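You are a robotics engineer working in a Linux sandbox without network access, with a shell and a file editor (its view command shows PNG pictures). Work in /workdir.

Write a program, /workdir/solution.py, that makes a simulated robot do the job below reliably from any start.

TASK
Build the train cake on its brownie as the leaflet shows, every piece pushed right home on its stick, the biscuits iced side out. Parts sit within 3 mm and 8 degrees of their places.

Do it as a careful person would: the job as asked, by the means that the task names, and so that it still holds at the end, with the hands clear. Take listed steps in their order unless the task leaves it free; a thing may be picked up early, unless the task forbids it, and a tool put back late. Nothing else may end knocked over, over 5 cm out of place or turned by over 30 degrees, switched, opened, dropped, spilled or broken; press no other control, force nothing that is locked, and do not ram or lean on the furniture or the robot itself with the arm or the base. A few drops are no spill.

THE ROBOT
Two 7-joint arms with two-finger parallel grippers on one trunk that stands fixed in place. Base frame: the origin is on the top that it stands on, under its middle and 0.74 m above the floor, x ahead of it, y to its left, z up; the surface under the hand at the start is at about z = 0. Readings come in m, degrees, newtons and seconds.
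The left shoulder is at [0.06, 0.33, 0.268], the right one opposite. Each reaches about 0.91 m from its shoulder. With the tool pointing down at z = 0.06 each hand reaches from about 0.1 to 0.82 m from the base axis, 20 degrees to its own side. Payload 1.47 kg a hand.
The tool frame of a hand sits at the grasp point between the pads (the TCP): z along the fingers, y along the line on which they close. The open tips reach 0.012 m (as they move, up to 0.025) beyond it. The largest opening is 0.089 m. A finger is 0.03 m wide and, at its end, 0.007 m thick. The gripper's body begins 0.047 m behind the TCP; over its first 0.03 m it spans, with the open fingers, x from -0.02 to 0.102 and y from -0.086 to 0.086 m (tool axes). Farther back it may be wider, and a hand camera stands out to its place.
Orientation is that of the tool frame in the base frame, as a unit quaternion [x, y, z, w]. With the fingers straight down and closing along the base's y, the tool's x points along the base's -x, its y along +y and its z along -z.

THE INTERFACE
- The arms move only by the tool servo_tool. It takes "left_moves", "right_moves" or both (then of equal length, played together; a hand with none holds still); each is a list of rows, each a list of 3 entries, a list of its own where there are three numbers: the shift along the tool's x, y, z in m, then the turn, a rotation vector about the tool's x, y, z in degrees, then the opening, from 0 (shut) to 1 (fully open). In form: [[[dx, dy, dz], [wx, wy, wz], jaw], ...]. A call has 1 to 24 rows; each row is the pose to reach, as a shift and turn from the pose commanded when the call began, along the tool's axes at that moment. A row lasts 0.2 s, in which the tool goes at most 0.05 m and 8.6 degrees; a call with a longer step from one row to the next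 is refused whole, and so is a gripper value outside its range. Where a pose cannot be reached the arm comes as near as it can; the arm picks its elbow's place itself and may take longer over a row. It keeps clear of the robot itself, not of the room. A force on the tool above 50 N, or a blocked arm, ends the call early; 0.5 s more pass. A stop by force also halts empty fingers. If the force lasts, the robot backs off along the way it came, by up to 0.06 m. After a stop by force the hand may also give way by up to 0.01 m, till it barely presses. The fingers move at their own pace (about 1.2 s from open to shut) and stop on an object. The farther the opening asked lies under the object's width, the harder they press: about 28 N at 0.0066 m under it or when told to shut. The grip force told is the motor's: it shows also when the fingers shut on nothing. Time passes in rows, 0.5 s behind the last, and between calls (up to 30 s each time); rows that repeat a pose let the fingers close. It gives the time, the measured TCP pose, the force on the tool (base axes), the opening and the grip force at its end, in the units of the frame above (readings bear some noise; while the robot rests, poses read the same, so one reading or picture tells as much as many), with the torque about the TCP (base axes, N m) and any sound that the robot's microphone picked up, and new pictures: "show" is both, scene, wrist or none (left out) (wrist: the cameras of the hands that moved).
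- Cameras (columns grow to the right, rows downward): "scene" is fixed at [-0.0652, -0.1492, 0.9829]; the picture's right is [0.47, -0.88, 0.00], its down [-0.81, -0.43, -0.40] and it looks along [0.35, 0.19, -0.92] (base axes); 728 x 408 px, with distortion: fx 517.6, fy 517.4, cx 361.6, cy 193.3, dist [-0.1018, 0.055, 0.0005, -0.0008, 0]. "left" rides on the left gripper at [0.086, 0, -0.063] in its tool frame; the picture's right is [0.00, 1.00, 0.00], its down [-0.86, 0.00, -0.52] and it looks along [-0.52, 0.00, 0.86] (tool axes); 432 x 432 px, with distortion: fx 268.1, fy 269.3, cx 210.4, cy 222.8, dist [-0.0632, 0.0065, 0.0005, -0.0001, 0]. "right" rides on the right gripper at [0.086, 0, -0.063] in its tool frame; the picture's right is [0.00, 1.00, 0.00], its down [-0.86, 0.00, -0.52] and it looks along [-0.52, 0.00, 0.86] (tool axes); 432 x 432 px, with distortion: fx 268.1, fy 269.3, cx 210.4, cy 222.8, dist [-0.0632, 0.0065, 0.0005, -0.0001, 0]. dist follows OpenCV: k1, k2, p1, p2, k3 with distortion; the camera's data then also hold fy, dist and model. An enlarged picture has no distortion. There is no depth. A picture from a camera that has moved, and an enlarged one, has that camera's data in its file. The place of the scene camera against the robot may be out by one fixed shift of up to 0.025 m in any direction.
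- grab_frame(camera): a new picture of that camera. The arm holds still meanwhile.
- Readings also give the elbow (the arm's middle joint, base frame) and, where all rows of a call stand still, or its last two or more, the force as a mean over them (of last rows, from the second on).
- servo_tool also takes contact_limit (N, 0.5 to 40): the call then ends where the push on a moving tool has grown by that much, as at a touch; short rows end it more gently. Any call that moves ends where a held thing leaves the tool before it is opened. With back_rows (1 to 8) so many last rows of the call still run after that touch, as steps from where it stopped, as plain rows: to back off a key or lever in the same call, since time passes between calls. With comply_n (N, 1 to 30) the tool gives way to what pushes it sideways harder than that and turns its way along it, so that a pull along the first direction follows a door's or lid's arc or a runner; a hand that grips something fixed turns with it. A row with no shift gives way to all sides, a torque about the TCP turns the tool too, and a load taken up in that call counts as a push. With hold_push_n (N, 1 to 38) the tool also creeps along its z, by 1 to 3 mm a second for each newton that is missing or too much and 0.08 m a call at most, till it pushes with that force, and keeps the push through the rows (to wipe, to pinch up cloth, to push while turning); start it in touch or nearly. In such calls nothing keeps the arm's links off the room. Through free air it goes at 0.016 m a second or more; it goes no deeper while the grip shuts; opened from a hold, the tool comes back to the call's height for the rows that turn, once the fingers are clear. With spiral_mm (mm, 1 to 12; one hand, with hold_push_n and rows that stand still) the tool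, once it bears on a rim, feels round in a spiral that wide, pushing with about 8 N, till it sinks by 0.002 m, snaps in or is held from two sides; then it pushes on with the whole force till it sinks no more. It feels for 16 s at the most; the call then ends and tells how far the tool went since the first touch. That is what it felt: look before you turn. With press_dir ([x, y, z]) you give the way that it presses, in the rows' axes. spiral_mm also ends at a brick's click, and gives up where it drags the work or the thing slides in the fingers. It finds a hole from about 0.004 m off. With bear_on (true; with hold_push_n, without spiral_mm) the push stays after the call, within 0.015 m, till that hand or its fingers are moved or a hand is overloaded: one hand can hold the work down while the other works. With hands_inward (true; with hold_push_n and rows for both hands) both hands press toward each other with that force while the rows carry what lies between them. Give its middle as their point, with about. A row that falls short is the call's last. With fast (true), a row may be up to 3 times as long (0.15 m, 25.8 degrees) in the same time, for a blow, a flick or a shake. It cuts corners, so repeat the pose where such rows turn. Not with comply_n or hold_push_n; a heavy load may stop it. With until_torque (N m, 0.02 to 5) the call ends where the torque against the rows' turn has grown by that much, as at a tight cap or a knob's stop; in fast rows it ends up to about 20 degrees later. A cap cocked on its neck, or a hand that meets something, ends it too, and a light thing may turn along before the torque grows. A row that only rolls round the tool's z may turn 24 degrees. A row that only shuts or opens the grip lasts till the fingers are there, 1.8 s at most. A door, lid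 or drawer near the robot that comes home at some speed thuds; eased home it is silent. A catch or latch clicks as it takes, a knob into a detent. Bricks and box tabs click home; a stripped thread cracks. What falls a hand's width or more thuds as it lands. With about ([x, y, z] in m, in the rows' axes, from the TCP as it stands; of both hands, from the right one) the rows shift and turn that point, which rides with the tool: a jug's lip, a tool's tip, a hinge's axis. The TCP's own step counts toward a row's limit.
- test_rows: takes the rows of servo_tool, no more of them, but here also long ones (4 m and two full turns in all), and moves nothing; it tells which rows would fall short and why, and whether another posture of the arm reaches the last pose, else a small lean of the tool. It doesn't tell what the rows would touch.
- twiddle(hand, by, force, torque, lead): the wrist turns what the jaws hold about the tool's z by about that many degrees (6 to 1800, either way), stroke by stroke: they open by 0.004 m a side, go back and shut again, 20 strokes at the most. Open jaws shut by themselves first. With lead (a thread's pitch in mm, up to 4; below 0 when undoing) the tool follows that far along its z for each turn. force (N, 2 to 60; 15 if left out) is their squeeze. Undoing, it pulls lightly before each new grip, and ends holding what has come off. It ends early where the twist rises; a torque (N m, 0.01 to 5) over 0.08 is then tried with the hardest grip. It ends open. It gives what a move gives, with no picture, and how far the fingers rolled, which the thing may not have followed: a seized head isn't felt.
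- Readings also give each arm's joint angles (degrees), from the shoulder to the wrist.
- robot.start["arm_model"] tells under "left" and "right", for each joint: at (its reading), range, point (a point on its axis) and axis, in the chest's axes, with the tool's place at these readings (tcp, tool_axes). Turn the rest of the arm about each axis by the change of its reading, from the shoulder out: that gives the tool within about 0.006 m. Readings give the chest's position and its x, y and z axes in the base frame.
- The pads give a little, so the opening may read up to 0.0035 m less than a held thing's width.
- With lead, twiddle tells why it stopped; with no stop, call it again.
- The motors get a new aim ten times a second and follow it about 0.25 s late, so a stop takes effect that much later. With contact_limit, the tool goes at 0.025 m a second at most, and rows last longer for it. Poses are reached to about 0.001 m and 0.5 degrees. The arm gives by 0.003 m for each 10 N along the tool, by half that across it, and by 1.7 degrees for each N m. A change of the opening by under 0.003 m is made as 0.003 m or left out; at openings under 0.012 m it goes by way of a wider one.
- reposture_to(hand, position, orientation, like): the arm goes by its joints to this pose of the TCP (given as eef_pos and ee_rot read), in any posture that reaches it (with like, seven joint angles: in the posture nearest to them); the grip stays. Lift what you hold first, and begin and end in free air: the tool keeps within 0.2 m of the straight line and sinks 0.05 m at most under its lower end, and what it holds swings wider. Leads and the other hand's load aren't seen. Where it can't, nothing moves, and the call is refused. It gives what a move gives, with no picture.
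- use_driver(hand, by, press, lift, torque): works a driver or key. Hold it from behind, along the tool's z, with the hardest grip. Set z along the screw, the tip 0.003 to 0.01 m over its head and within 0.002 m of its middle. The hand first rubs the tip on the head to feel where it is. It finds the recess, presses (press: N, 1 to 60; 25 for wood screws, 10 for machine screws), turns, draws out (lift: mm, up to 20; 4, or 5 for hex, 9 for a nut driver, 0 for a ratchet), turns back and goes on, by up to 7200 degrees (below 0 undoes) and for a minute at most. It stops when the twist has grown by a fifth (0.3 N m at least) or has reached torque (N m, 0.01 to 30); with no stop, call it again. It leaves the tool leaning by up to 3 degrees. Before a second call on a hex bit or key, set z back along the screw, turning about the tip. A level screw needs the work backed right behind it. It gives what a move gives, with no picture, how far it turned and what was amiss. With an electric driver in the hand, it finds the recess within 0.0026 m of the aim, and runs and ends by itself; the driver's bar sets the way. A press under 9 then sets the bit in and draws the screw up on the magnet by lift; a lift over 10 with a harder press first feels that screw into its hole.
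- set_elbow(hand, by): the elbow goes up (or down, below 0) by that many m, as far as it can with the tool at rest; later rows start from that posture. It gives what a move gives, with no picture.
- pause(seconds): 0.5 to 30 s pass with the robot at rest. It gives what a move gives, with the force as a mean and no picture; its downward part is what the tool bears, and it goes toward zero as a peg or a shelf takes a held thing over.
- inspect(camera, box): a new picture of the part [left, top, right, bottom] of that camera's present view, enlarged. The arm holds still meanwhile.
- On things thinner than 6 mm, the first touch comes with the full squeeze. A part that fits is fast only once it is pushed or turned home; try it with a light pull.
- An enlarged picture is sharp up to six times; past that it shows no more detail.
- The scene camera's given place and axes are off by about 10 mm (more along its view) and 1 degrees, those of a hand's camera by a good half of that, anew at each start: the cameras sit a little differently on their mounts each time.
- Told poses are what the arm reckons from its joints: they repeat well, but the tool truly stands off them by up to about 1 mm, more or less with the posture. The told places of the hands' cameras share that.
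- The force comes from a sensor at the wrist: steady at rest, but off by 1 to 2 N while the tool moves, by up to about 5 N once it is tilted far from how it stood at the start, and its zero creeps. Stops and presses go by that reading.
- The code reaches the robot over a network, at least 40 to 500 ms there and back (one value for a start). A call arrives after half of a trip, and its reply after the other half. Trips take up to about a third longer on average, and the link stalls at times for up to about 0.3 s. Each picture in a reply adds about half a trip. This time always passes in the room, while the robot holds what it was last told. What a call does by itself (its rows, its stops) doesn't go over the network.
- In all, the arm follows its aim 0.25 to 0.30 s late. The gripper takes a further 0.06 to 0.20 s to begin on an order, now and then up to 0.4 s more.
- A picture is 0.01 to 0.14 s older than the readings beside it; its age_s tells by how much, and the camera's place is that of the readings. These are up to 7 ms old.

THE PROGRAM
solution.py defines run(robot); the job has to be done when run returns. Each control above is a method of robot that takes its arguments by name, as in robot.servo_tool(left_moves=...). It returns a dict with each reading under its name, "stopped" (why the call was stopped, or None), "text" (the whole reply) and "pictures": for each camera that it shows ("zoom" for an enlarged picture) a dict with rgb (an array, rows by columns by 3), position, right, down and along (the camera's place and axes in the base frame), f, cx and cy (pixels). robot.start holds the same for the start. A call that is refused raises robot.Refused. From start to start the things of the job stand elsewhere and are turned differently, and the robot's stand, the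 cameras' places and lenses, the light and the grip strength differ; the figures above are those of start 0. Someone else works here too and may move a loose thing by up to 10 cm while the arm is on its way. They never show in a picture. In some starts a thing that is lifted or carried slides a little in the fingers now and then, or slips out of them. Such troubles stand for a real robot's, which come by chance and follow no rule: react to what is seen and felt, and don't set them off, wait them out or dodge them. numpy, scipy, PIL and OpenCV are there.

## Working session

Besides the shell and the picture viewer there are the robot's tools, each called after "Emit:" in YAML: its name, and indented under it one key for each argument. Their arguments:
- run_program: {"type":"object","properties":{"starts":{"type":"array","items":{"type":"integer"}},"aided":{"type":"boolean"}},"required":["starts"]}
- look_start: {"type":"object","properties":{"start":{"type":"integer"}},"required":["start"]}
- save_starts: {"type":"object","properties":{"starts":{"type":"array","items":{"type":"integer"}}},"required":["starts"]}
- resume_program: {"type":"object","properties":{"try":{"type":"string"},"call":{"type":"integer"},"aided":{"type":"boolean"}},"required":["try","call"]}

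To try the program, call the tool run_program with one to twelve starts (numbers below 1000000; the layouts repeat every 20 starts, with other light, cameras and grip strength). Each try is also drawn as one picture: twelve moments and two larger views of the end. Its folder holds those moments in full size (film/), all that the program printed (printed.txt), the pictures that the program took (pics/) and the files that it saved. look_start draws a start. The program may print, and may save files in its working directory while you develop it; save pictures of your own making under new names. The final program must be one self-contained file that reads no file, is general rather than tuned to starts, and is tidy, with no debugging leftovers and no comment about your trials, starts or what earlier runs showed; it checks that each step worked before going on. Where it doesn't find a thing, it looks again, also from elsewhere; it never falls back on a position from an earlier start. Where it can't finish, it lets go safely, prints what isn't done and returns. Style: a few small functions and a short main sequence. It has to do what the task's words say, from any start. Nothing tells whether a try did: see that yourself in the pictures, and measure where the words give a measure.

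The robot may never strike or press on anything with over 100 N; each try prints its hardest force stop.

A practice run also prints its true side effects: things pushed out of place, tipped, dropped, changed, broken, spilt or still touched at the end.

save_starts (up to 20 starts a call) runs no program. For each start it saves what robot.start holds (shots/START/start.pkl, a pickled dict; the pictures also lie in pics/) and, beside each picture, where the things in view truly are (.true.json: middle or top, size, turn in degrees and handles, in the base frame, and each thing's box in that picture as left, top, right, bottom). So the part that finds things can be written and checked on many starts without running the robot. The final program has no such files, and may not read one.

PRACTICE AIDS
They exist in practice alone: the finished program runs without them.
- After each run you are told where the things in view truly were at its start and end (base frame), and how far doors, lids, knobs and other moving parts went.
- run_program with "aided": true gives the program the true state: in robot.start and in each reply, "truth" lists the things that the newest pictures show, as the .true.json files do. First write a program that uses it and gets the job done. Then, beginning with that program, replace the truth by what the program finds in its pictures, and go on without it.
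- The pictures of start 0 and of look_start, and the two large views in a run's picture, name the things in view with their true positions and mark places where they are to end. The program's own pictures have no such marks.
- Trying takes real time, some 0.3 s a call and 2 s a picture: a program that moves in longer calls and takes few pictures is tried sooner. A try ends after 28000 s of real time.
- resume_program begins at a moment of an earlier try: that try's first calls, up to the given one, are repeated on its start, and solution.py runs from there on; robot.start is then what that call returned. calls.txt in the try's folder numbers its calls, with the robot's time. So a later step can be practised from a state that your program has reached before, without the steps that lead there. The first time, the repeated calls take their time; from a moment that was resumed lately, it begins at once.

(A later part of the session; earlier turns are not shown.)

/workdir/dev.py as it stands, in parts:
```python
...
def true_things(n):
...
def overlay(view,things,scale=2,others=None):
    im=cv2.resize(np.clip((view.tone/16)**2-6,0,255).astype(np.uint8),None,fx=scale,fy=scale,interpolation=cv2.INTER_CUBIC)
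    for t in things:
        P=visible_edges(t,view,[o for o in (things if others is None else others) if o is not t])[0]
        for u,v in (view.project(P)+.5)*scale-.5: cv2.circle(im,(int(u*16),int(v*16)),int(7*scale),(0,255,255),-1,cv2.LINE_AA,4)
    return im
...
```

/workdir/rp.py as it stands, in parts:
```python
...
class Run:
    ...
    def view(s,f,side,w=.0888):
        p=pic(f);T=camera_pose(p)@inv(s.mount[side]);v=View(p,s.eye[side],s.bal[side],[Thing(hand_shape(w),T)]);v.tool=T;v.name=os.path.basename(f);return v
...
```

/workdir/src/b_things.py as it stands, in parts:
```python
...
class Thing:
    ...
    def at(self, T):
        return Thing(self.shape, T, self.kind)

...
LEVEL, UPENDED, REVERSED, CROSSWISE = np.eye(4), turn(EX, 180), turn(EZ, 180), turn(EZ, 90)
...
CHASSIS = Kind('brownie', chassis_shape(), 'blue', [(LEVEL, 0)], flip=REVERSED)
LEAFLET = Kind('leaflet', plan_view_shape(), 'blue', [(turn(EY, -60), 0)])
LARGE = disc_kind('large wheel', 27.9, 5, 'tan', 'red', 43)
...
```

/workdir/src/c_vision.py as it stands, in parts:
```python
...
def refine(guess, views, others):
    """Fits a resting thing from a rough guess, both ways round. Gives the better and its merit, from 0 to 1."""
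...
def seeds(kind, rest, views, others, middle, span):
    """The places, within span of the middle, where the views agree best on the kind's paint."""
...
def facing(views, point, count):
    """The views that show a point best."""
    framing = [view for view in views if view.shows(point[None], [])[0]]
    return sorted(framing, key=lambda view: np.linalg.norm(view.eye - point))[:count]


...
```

```bash
cd /workdir && export OMP_NUM_THREADS=1 OPENBLAS_NUM_THREADS=1; sed -n '15,40p' runs/025_start13/log.txt | cut -c1-200; cat > t17.py <<'E'
from rp import *
r=Run('025_start45');TT=true_things(5)
fs=[f for f in r.files if 'zoom' not in f and 'scene' not in f][2:20]
V=[r.view(f,'left' if 'left' in f else 'right') for f in fs]
C=[t for t in TT if t.kind in (CHASSIS,LEAFLET)]
L=[t for t in TT if t.kind is LARGE and t.T[1,3]>0][0]
near=facing(V,L.centre,8);print([v.name for v in near])
for T in (L.T,L.T@UPENDED): print(refine(L.at(T),near,C)[1])
print(seeds(LARGE,LARGE.rests[0],V,C,(0.38,0),(0.28,0.58))*1e3)
ims=[overlay(v,[L],1,C) for v in near]
ims+=[ims[0]*0]*(8-len(ims))
cv2.imwrite('v/m.jpg',np.vstack([np.hstack(ims[i:i+4]) for i in (0,4)])[...,::-1])
E
python t17.py
```

```text
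 227 found funnel 0.63 @[397.3 350.2 14.2]
 249 found chocolate biscuit 0.60 @[292.4 -299.7 38.7]
 271 found small wheel 0.55 @[184.9 184.5 38.6]
 320 found small wheel 0.52 @[205.6 -139.9 36.7]
 339 found gumdrop 0.64 @[329.0 -288.7 27.7]
 347 found ring sweet 0.60 @[192.6 349.4 37.2]
 358 found ring sweet 0.46 @[216.1 -305.7 32.7]
 358 ===== front right wheel 55.20 97.00
 394       flips 0.72 0.47 0.75
 394   recheck small wheel 0.72 @[184.2 184.2 38.6] d<[-0.7 -0.3 0.1] [-0.0 -0.1 -0.4]>
 394   confirm brownie 0.84 @[262.2 25.3 70.6] d<[-1.3 0.8 2.5] [-0.1 0.0 0.0]>
 394   confirm large wheel 0.76 @[188.3 268.9 44.0] d<[0.5 -0.7 -1.3] [-0.0 -0.3 -0.1]>
 394   confirm boiler 0.77 @[294.0 254.7 33.9] d<[1.1 0.4 0.0] [0.9 0.2 -0.6]>
 394   confirm small wheel 0.76 @[184.0 183.9 38.5] d<[-0.2 -0.3 -0.1] [0.0 0.4 -0.4]>
 394   confirm ring sweet 0.39 @[192.2 349.1 36.9] d<[-0.4 -0.3 -0.3] [0.0 0.1 0.3]>
 397 plan left 2.41 grasp 0.81 strain [1.0 0.1] crowd [0.1 0.5] checks 124 <[175.0 184.7 50.9] az -3 lean 0 to 177> <[218.0 77.9 48.1] az -92 lean 0 to 88>
 403   confirm small wheel 0.92 @[184.6 184.0 38.9] d<[0.4 -0.2 0.2] [0.0 0.1 0.1]>
 405   confirm small wheel 0.96 @[184.8 184.0 38.9] d<[0.6 -0.2 0.2] [0.0 0.0 0.1]>
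     (d001)
 406   touched [-0.5 0.1 39.8] [-0.1 0.3 0.2]
 408 TROUBLE the arm fell short
 419       flips 0.72 0.47 0.75
 419   recheck small wheel 0.72 @[184.4 184.2 38.6] d<[-0.4 0.2 -0.3] [-0.0 -0.0 -0.5]>
 419   confirm brownie 0.82 @[262.3 24.9 70.3] d<[-1.2 0.6 2.2] [0.1 0.1 -0.0]>
 419   confirm large wheel 0.75 @[188.5 268.8 44.0] d<[0.7 -0.8 -1.3] [-0.0 -0.2 0.1]>
 419   confirm boiler 0.74 @[294.0 254.6 34.1] d<[1.1 0.3 0.2] [0.5 0.2 -0.7]>
left 0.7906583178202742 [ -4.93   0.33 -11.47]
right 0.8136614766449021 [-4.06  0.48 -3.92]
['023_left.png', '021_left.png', '026_left.png', '015_left.png', '029_left.png', '038_right.png', '033_right.png', '041_right.png']
0.491784405177469
0.491784405177469
[[ 219.47  501.9    43.  ]
 [ 246.02 -261.41   43.  ]
 [ 139.82  574.91   43.  ]
 [ 192.92  574.91   43.  ]
 [ 246.02 -175.12   43.  ]
 [ 259.3   136.84   43.  ]
 [ 246.02  209.85   43.  ]
 [ 392.05  309.41   43.  ]]
```

View /workdir/v/m.jpg

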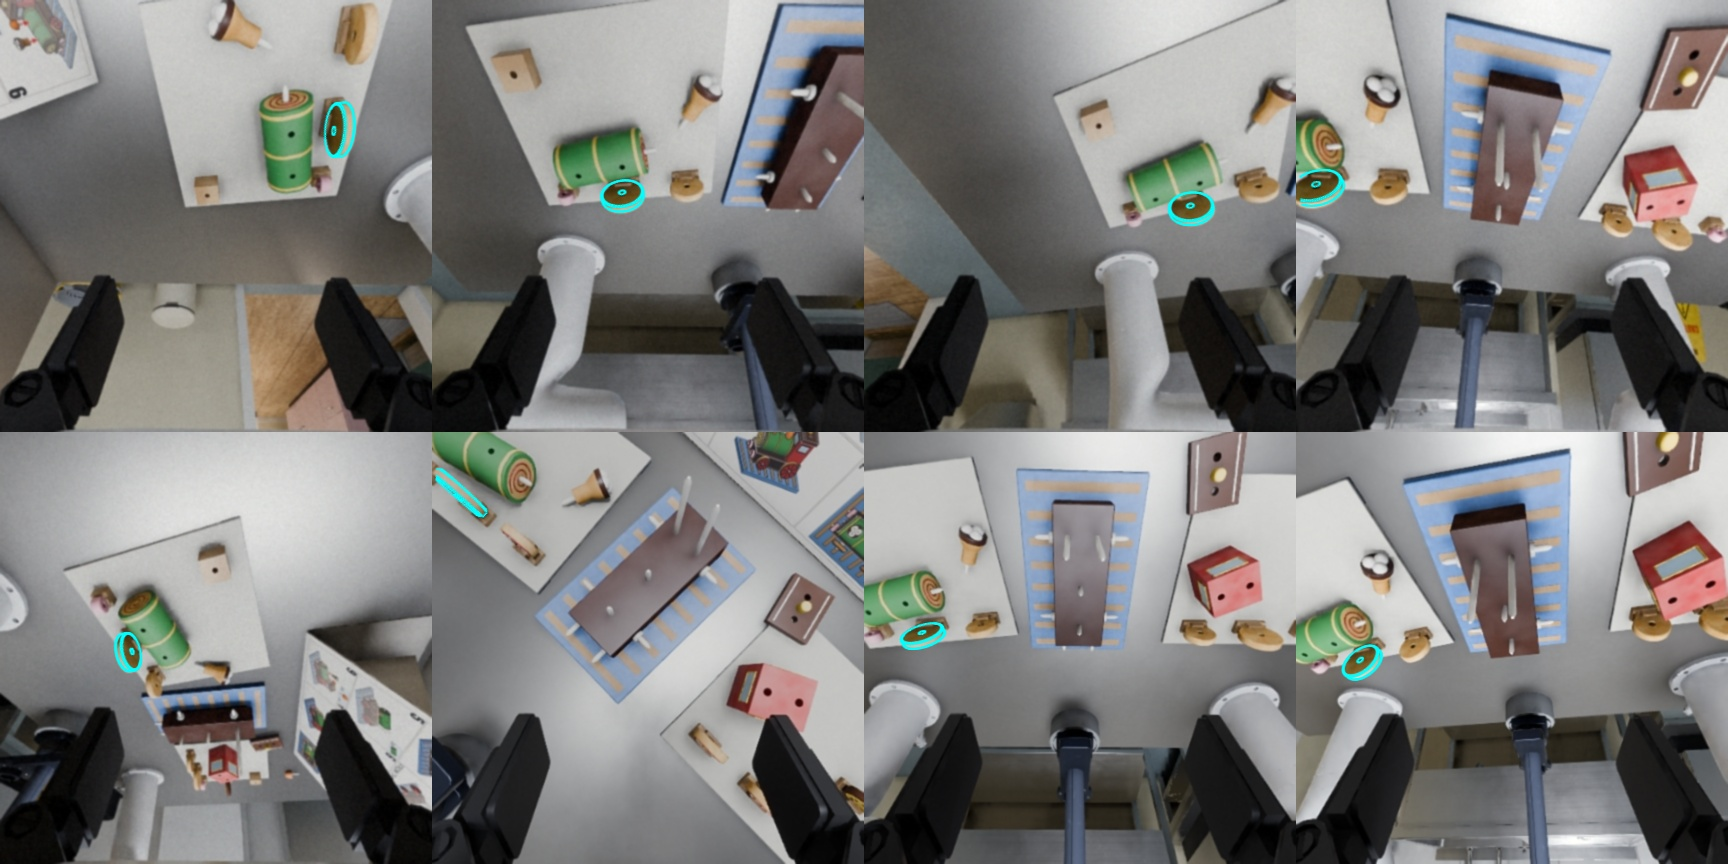

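```bash
cd /workdir && wc -l src/*.py debug.py && cat src/a_geometry.py src/b_things.py
```

```text
  165 src/a_geometry.py
  273 src/b_things.py
  289 src/c_vision.py
  166 src/d_arm.py
  205 src/e_scene.py
  121 src/f_plan.py
  373 src/g_job.py
   53 debug.py
 1645 total
"""Builds the train cake: finds each piece with the hand cameras, pushes it home on its stick and checks it."""
import collections
import contextlib
import functools
import itertools

import cv2
import numpy as np
from scipy.spatial.transform import Rotation

MM = 0.001
FULL_OPENING = 0.0888
CAMERA = np.array([0.086, 0, -0.063])  # in the tool's frame
EX, EY, EZ = np.eye(3)


# ---------------------------------------------------------------- poses and solids

def unit(v):
    return v / np.maximum(np.linalg.norm(v, axis=-1, keepdims=True), 1e-12)


def across(axis):
    """Two unit vectors square to an axis and to each other."""
    u = unit(np.cross(axis, EZ if abs(axis[2]) < 0.9 else EX))
    return u, np.cross(axis, u)


def pose(position, axes=np.eye(3)):
    T = np.eye(4)
    T[:3, :3], T[:3, 3] = axes, position
    return T


def shift(*mm):
    return pose(np.ravel(mm) * MM)


def turn(axis, degrees):
    return pose(0, Rotation.from_rotvec(axis * np.radians(degrees)).as_matrix())


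def lifted(T, height):
    return pose(EZ * height) @ T


def upright(T):
    """The pose set flat on the table."""
    return pose(T[:3, 3] * [1, 1, 0]) @ turn(EZ, np.degrees(np.arctan2(T[1, 0], T[0, 0])))


def apply(T, points):
    return points @ T[:3, :3].T + T[:3, 3]


def rotvec(axes):
    return Rotation.from_matrix(axes).as_rotvec()


def apart(A, B):
    """How far two poses lie apart, in m and degrees."""
    cosine = (np.trace(A[:3, :3].T @ B[:3, :3]) - 1) / 2
    return np.linalg.norm(A[:3, 3] - B[:3, 3]), np.degrees(np.arccos(np.clip(cosine, -1, 1)))


def spaced(length, step):
    """Fractions that spread points evenly along a length."""
    n = max(2, round(length / step))
    return (np.arange(n)[:, None] + 0.5) / n


inv = np.linalg.inv


class Shape:
    """Painted boxes and cones, given in mm, with points along their edges. A smooth shape shows its outline only."""

    def __init__(self, step, smooth=False):
        self.step, self.smooth, self.boxes, self.cones, self.edges = step * MM, smooth, [], [], []
        self.low, self.high = np.full(3, np.inf), np.full(3, -np.inf)

    def grow(self, low, high):
        self.low, self.high = np.minimum(self.low, low), np.maximum(self.high, high)
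        self.centre, self.radius = (self.low + self.high) / 2, np.linalg.norm(self.high - self.low) / 2

    def box(self, a, b, paint):
        low, high = np.minimum(a, b) * MM, np.maximum(a, b) * MM
        self.boxes.append((low, high, paint))
        self.grow(low, high)
        size = high - low
        for axis in np.flatnonzero(size > 2.1 * MM):
            ends = [{0} if i == axis else {0, 1} if size[i] > 1.2 * MM else {0.5} for i in range(3)]
            t = spaced(size[axis], self.step)
            for corner in itertools.product(*ends):
                self.edges.append((low + (corner + t * np.eye(3)[axis]) * size, np.eye(3)[axis] + 0 * t))

    def lathe(self, origin, axis, profile, paint, rims=()):
        """A body of revolution from (height, radius) pairs; rims are the pairs that show as an edge."""
        origin, profile = np.array(origin) * MM, np.array(profile) * MM
        for (h0, r0), (h1, r1) in zip(profile, profile[1:]):
            self.cones.append((origin + h0 * axis, axis, h1 - h0, r0, r1, paint))
        for h, r in profile:
            self.grow(origin + h * axis - r * (1 - abs(axis)), origin + h * axis + r * (1 - abs(axis)))
        u, v = across(axis)
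        for h, r in profile[list(rims)]:
            t = 2 * np.pi * spaced(max(2 * np.pi * r, 10 * self.step), self.step)
            self.edges.append((origin + h * axis + r * (np.cos(t) * u + np.sin(t) * v), np.cos(t) * v - np.sin(t) * u))

    def outline(self, eye):
        """Points and directions of all edges and of the cones' silhouettes, as seen from eye."""
        edges = list(self.edges)
        for origin, axis, length, r0, r1, _ in self.cones:
            height = (eye - origin) @ axis
            out = eye - origin - height * axis
            c = (r0 + (r1 - r0) * height / length) / max(np.linalg.norm(out), 1e-9)
            if length > 1.4 * MM and abs(c) < 0.98:
                t = spaced(length, self.step)
                for sign in (1, -1):
                    side = c * unit(out) + sign * np.sqrt(1 - c * c) * np.cross(axis, unit(out))
                    run = length * axis + (r1 - r0) * side
                    edges.append((origin + r0 * side + t * run, unit(run) + 0 * t))
        return [np.concatenate(part) for part in zip(*edges)]

    def cast(self, eye, rays):
        """For each ray from eye: how many of its lengths away it first meets the shape, and the paint there."""
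        depth, paints = np.full(len(rays), np.inf), np.full(len(rays), '', 'U8')

        def meet(t, hit, paint):
            hit = hit & (t > 0) & (t < depth)
            depth[hit], paints[hit] = t[hit], paint

        with np.errstate(all='ignore'):
            for low, high, paint in self.boxes:
                a, b = (low - eye)[:, None] / rays.T, (high - eye)[:, None] / rays.T
                near, far = np.minimum(a, b), np.maximum(a, b)
                near = np.maximum(np.maximum(near[0], near[1]), near[2])
                meet(near, (near < far[0]) & (near < far[1]) & (near < far[2]), paint)
            squared = (rays * rays).sum(1)
            for origin, axis, length, r0, r1, paint in self.cones:
                eye_h, ray_h, slope = (eye - origin) @ axis, rays @ axis, (r1 - r0) / length
                out, eye_r = eye - origin - eye_h * axis, r0 + slope * eye_h
                a, b, c = squared - ray_h ** 2, rays @ out, out @ out
                A, B = a - (slope * ray_h) ** 2, b - eye_r * slope * ray_h
                t = (-B - np.sqrt(B * B - A * (c - eye_r ** 2))) / A
                meet(t, abs(eye_h + t * ray_h - length / 2) <= length / 2, paint)
                for h, r in ((0, r0), (length, r1)):
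                    t = (h - eye_h) / ray_h
                    meet(t, (a * t + 2 * b) * t + c <= r * r, paint)
        return depth, paints

    def distance(self, points):
        """How far points lie outside the shape (below 0: inside). Mere markings are left out."""
        def outside(*beyond):
            return np.sqrt(sum(np.maximum(b, 0) ** 2 for b in beyond)) + np.minimum(np.maximum.reduce(beyond), 0)

        found = [outside(*(abs(points - (low + high) / 2) - (high - low) / 2).T)
                 for low, high, _ in self.boxes if min(high - low) > 1.1 * MM]
        for origin, axis, length, r0, r1, _ in self.cones:
            if length > 1.1 * MM:
                h = (points - origin) @ axis
                r = np.sqrt(np.maximum(((points - origin) ** 2).sum(1) - h * h, 0))
                found.append(outside(abs(h - length / 2) - length / 2, r - np.interp(h, (0, length), (r0, r1))))
        return np.minimum.reduce(found)


# ---------------------------------------------------------------- what the things look like

def add_stick(shape, foot, axis, length):
    shape.lathe(foot, axis, [(0, 3), (length - 4.2, 3), (length, 1.2)], 'white', [2])


def add_spot(shape, middle, axis, radius, paint='dark', height=0.05):
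    shape.lathe(middle, axis, [(0, radius), (height, radius)], paint, [1])


def chassis_shape():
    """The brownie on its blue track; x points to the train's front, the origin lies on the table."""
    s = Shape(3)
    s.box([-119.2, -74.5, 0], [119.2, 74.5, 12], 'blue')
    for x in range(-105, 106, 30):
        s.box([x - 5, -66, 11.8], [x + 5, 66, 12.4], 'tan')
    s.box([-92.7, -32.9, 25], [84.6, 32.9, 55.6], 'brown')
    for side in (1, -1):
        for x, z in ((47, 36.4), (-57, 42.4)):
            s.lathe([x, side * 32.9, z], side * EY, [(0, 6.8), (4.8, 6.8)], 'white', [0, 1])
            add_stick(s, [x, side * 37.7, z], side * EY, 16.3)
        add_stick(s, [84.6, side * 21, 38.1], EX, 19.4)
        add_stick(s, [-60, side * 16, 55.6], EZ, 81.4)
        add_stick(s, [25 + side * 27, 0, 55.6], EZ, 22.4)
    return s


def disc_shape(radius, half, paint, icing=None):
    """A biscuit or ring sweet; z points out of the iced side."""
    s = Shape(2)
    profile = [(-half, radius - 1.2), (1.2 - half, radius), (half - 1.2, radius), (half, radius - 1.2)]
    s.lathe([0, 0, 0], EZ, profile, paint, range(4))
    add_spot(s, [0, 0, -half], -EZ, 4.2, 'hole')
    if icing:
        add_spot(s, [0, 0, half], EZ, radius - (3.5 if icing == 'red' else 3), icing, 0.7)
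        add_spot(s, [0, 0, half + 0.7], EZ, 4.55, 'hole')
    else:
        add_spot(s, [0, 0, half], EZ, 4.2, 'hole')
    return s


def boiler_shape():
    s = Shape(2.5)
    s.lathe([0, 0, 0], EX, [(-52, 27), (52, 27)], 'green', [0, 1])
    for x in (-46, 0, 46):
        s.lathe([x, 0, 0], EX, [(-2.1, 27.6), (2.1, 27.6)], 'yellow', [0, 1])
    for end in (1, -1):
        add_spot(s, [end * 52, 0, 0], end * EX, 22.4, 'tan', 0.3)
        add_spot(s, [end * 27, 0, 26.7], EZ, 3.35, height=0.35)
    add_stick(s, [52, 0, 2], EX, 16)
    return s


def cab_shape():
    s = Shape(2.5)
    s.box([-25.55, -27.75, 0], [25.55, 27.75, 67.6], 'red')
    for side in (1, -1):
        add_spot(s, [0, side * 16, 67.6], EZ, 3.7)
        for inset, proud, paint in ((0, 1, 'yellow'), (1.9, 1.05, 'glass')):
            s.box([side * 25.55, inset - 18.8, 39.5 + inset], [side * (25.55 + proud), 18.8 - inset, 62.6 - inset], paint)
            s.box([inset - 16.9, side * 27.75, 36 + inset], [16.9 - inset, side * (27.75 + proud), 59 - inset], paint)
    return s


def roof_shape():
    s = Shape(2)
    s.box([-27.6, -34.7, 0], [27.6, 34.7, 9.2], 'brown')
    s.lathe([0, 0, 9.2], EZ, [(0, 6.4), (10.8, 6.4), (12.8, 4.9)], 'yellow', [0, 2])
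    for side in (1, -1):
        add_spot(s, [0, side * 16, 9.2], EZ, 4)
        s.box([side * 21 - 1, -31, 9.2], [side * 21 + 1, 31, 10.2], 'white')
    return s


def gumdrop_shape():
    s = Shape(1.2, smooth=True)
    s.lathe([0, 0, 0], EZ, [(0, 11.35), (10.3, 10.95), (16.2, 8.5), (19, 6)], 'orange', range(4))
    add_stick(s, [0, 0, 0], -EZ, 20)
    return s


def funnel_shape():
    s = Shape(1.5)
    s.lathe([0, 0, 0], EZ, [(0, 9), (18, 9), (34, 16)], 'tan', [0])
    s.lathe([0, 0, 0], EZ, [(34, 16.1), (40.2, 16.1)], 'brown', [0, 1])
    s.cones.append((EZ * 40.2 * MM, EZ, 7 * MM, 12 * MM, 10 * MM, 'white'))
    add_stick(s, [0, 0, 0], -EZ, 20)
    return s


def board_shape(side):
    """A cake board with its holders and its block; x points away from the robot."""
    s = Shape(4)
    s.box([-115, -125, 0], [115, 125, 8], 'white')
    for x, y in [(-80, -85 * side), (-80, 0)] + [(-5, -80)] * (side < 0):
        s.box([x - 11, y - 22, 8], [x + 11, y + 22, 16], 'tan')
        s.box([x - 9, y - 10, 16], [x + 9, y + 10, 25], 'tan')
    s.box([-91, 80 * side - 11, 8], [-69, 80 * side + 11, 25], 'tan')
    s.box([59, 85 * side - 16, 8], [91, 85 * side + 16, 32], 'tan')
    add_spot(s, [75, 85 * side, 32], EZ, 3.4)
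    return s


def plan_view_shape():
    """The leaflet's picture of the cake from above; x runs up the page from the middle of its foot."""
    s = Shape(3)
    s.box([14, -180, 0], [83, -70, 0.2], 'blue')
    s.box([35, -138, 0], [62, -88, 0.4], 'green')
    s.box([33, -166, 0], [64, -141, 0.4], 'brown')
    return s


def leaflet_shape():
    s = plan_view_shape()
    s.box([0, -210, -3], [305, 210, 0], 'white')
    return s


def stand_shape():
    """The robot's columns and its camera pole, with the room that it keeps round them."""
    s = Shape(50)
    for x, y, radius, height in ((60, 330, 65, 300), (60, -330, 65, 300), (-25, 0, 35, 900)):
        s.lathe([x, y, 0], EZ, [(0, radius), (height, radius)], 'dark')
    return s


def finger_reach(opening):
    """How far (mm) the fingertips stand beyond the TCP; they swing on a parallelogram."""
    return np.sqrt(58 ** 2 - (opening / 2 - 7) ** 2) - 33


def hand_boxes(opening):
    """The gripper in the tool frame (mm): two corners and the spacing of test points for each box."""
    half, tip = opening / 2, finger_reach(opening)
    finger = [([-15, half, tip - 9], [15, half + 7, tip], 3.5), ([-15, half, tip - 43], [15, half + 14, tip - 9], 5),
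              ([-11, half, tip - 56], [11, half + 28, tip - 43], 8), ([-11, 0, -85], [11, min(half + 50, 87), tip - 56], 10)]
    mirrored = [(np.multiply(a, [1, -1, 1]), np.multiply(b, [1, -1, 1]), step) for a, b, step in finger]
    return finger + mirrored + [([-24, -52, -70], [32, 52, -45], 10), ([-45, -52, -150], [37, 52, -70], 18),
                                ([-57, -25, -120], [-30, 25, -80], 14), ([32, -18, -110], [112, 18, -46], 10),
                                ([-40, -40, -270], [40, 40, -150], 30), ([-60, -60, -320], [60, 60, -270], 40)]


def hand_shape(opening):
    s = Shape(50)
    for a, b, _ in hand_boxes(opening / MM)[:9]:
        s.box(a, b, 'dark')
    return s


@functools.lru_cache
def hand_points(opening):
    """Points all over the hand, and how far each must keep from a thing to stand for its patch."""
    points, margins = [], []
    for a, b, step in hand_boxes(opening / MM):
        grid = np.stack(np.meshgrid(*[np.linspace(p, q, int(abs(p - q) / step) + 2) for p, q in zip(a, b)]), -1)
        skin = np.ones(grid.shape[:3], bool)
        skin[1:-1, 1:-1, 1:-1] = False
        points.append(grid[skin] * MM)
        margins.append(np.full(skin.sum(), 0.3 * step * MM))
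    return np.concatenate(points), np.concatenate(margins)


class Thing:
    """A shape at a place."""

    def __init__(self, shape, T, kind=None):
        self.shape, self.T, self.kind = shape, T, kind

    def at(self, T):
        return Thing(self.shape, T, self.kind)

    @property
    def centre(self):
        return apply(self.T, self.shape.centre)

    @property
    def heart(self):
        return apply(self.T, self.kind.heart)

    @property
    def points(self):
        return apply(self.T, self.shape.outline(EZ + EX)[0])

    def overlaps(self, others):
        return any(other.distance(self.heart[None])[0] < 3 * MM for other in others)

    def cast(self, eye, rays):
        back = inv(self.T)
        return self.shape.cast(apply(back, eye), rays @ back[:3, :3].T)

    def distance(self, points):
        return self.shape.distance(apply(inv(self.T), points))


def grasps(middle, closing, approach, width, leans, offsets, depths, cost=0):
    """Ways to hold a thing at a point (mm): the tool's pose on it, its width there, and how awkward that is.

    The hand leans about the closing line; the point lies an offset beside the pads' middle, a depth from their tips.
    """
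    axes = pose(np.array(middle) * MM, np.array([np.cross(closing, approach), closing, approach]).T)
    return [Grasp(axes @ turn(EY, lean) @ turn(EZ, side) @ shift(offset, 0, depth - finger_reach(width)), width * MM,
                  cost + (offset / 10) ** 4 + 0.7 * depths.index(depth))
            for lean, side, offset, depth in itertools.product(leans, (0, 180), offsets, depths)]


def showing_stick(holds):
    """Those grasps in which the hand's camera sees a piece's stick; the more from the side, the better."""
    slopes = [unit(apply(grasp.T, CAMERA))[2] for grasp in holds]
    return [grasp._replace(cost=grasp.cost + 20 * max(0, slope - 0.45)) for grasp, slope in zip(holds, slopes) if slope < 0.8]


Grasp = collections.namedtuple('Grasp', 'T width cost')


class Kind:
    """A sort of thing: its shape and telling paint, the ways it may rest, as (turn, height in mm), and be held.

    flip turns it into a pose that looks much the same; twin, into one that is just as good. The fingers shut on it
    in steps, by the squeezes (mm), till they hold it.
    """

    def __init__(self, name, shape, paint, rests, holds=(), flip=None, twin=None, squeezes=(4.5,)):
        self.name, self.shape, self.paint, self.grasps = name, shape, paint, holds
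        self.squeezes, self.soft = squeezes, len(squeezes) > 1
        self.rests = [shift(0, 0, height) @ T for T, height in rests]
        self.flips, self.twins = [[LEVEL] + [T] * (T is not None) for T in (flip, twin)]
        self.round = not shape.boxes and all(axis[2] for _, axis, *_ in shape.cones)
        self.swivels = self.round and self.soft
        self.heart = shape.centre + self.round * max(0, -shape.low[2] - 10 * MM) * EZ

    def alike(self, T, step=15):
        """All poses that are as good as T; round things are spun from where their y lies level."""
        level = np.degrees(np.arctan2(T[2, 1], T[2, 0]))
        spins = [turn(EZ, level + spin) for spin in range(0, 360, step)] if self.round else [LEVEL]
        return [T @ spin @ twin for spin in spins for twin in self.twins]


LEVEL, UPENDED, REVERSED, CROSSWISE = np.eye(4), turn(EX, 180), turn(EZ, 180), turn(EZ, 90)
SPONGY, SPRINGY = (3.4, 6.6, 9.8), (-0.6, 2.6, 5.8)


def disc_kind(name, radius, half, paint, icing, holder):
    rests = [(turn(EY, 90), holder), (LEVEL, half + 4), (UPENDED, half + 4), (turn(EY, 90), radius + 4)]
    holds = grasps([0, 0, 0], EY, EX, 2 * radius - 1.4, range(-75, 76, 15), (0, 7, -7, 9.5, -9.5, 12, -12), (11, 7, 4))
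    holds += grasps([0, 0, 0], EY, EX, 2 * radius - 1.4, (30, 45, -30, -45), (12.8, -12.8), [2.2], 2)
    return Kind(name, disc_shape(radius, half, paint, icing), paint, rests, holds,
                **{'flip' if icing else 'twin': UPENDED})


CHASSIS = Kind('brownie', chassis_shape(), 'blue', [(LEVEL, 0)], flip=REVERSED)
LEAFLET = Kind('leaflet', plan_view_shape(), 'blue', [(turn(EY, -60), 0)])
LARGE = disc_kind('large wheel', 27.9, 5, 'tan', 'red', 43)
SMALL = disc_kind('small wheel', 21.9, 5, 'tan', 'red', 37)
RING = disc_kind('ring sweet', 11, 6.5, 'pink', None, 35)
BISCUIT = disc_kind('chocolate biscuit', 24.85, 4.5, 'brown', 'yellow', 40)
BOILER = Kind('boiler', boiler_shape(), 'green', [(LEVEL, 30)], flip=REVERSED, squeezes=SPONGY, holds=[
    grasp for x in (0, 12, -12, 24, -24) for roll in (0, 15, -15, 30, -30)
    for grasp in grasps([x, 0, 0], turn(EX, roll)[:3, 1], -turn(EX, roll)[:3, 2], 54, range(-30, 31, 15), [0], (11, 6),
                        (x / 16) ** 2)])
CAB = Kind('cab', cab_shape(), 'red', [(LEVEL, 6)], flip=CROSSWISE, twin=REVERSED, squeezes=SPONGY,
           holds=grasps([0, 0, 67.6], EX, -EZ, 52, (0, 15, -15, 30, -30), (0, 8, -8), (13.5, 11)))
ROOF = Kind('roof', roof_shape(), 'brown', [(LEVEL, 6)], flip=CROSSWISE, twin=REVERSED, holds=[
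    grasp for closing, width in ((EY, 69.2), (EX, 55))
    for grasp in grasps([0, 0, 9.2], closing, -EZ, width, (0, 10, -10), (0, 9, -9), (6.5, 4.5))])
GUMDROP = Kind('gumdrop', gumdrop_shape(), 'orange', [(turn(EY, 93), 15), (LEVEL, 28), (UPENDED, 23)],
               showing_stick(grasps([0, 0, 7], EY, -EZ, 22, (0, 22, 34, *range(45, 151, 15)), (0, 5, -5, 9, -9), (8, 5, 3))),
               flip=shift(0, 0, 18) @ UPENDED, squeezes=SPRINGY)
FUNNEL = Kind('funnel', funnel_shape(), 'tan', [(turn(EY, 78), 13), (turn(EY, 105), 28), (UPENDED, 44), (LEVEL, 32)],
              showing_stick(grasps([0, 0, 37], EY, -EZ, 32, range(0, 121, 15), (0, 5, -5, 9, -9), (10, 6))
                            + grasps([0, 0, 6], EY, -EZ, 18, range(60, 151, 15), (0, 5, -5, 9, -9), (7, 4), 3)),
              squeezes=SPRINGY)
```

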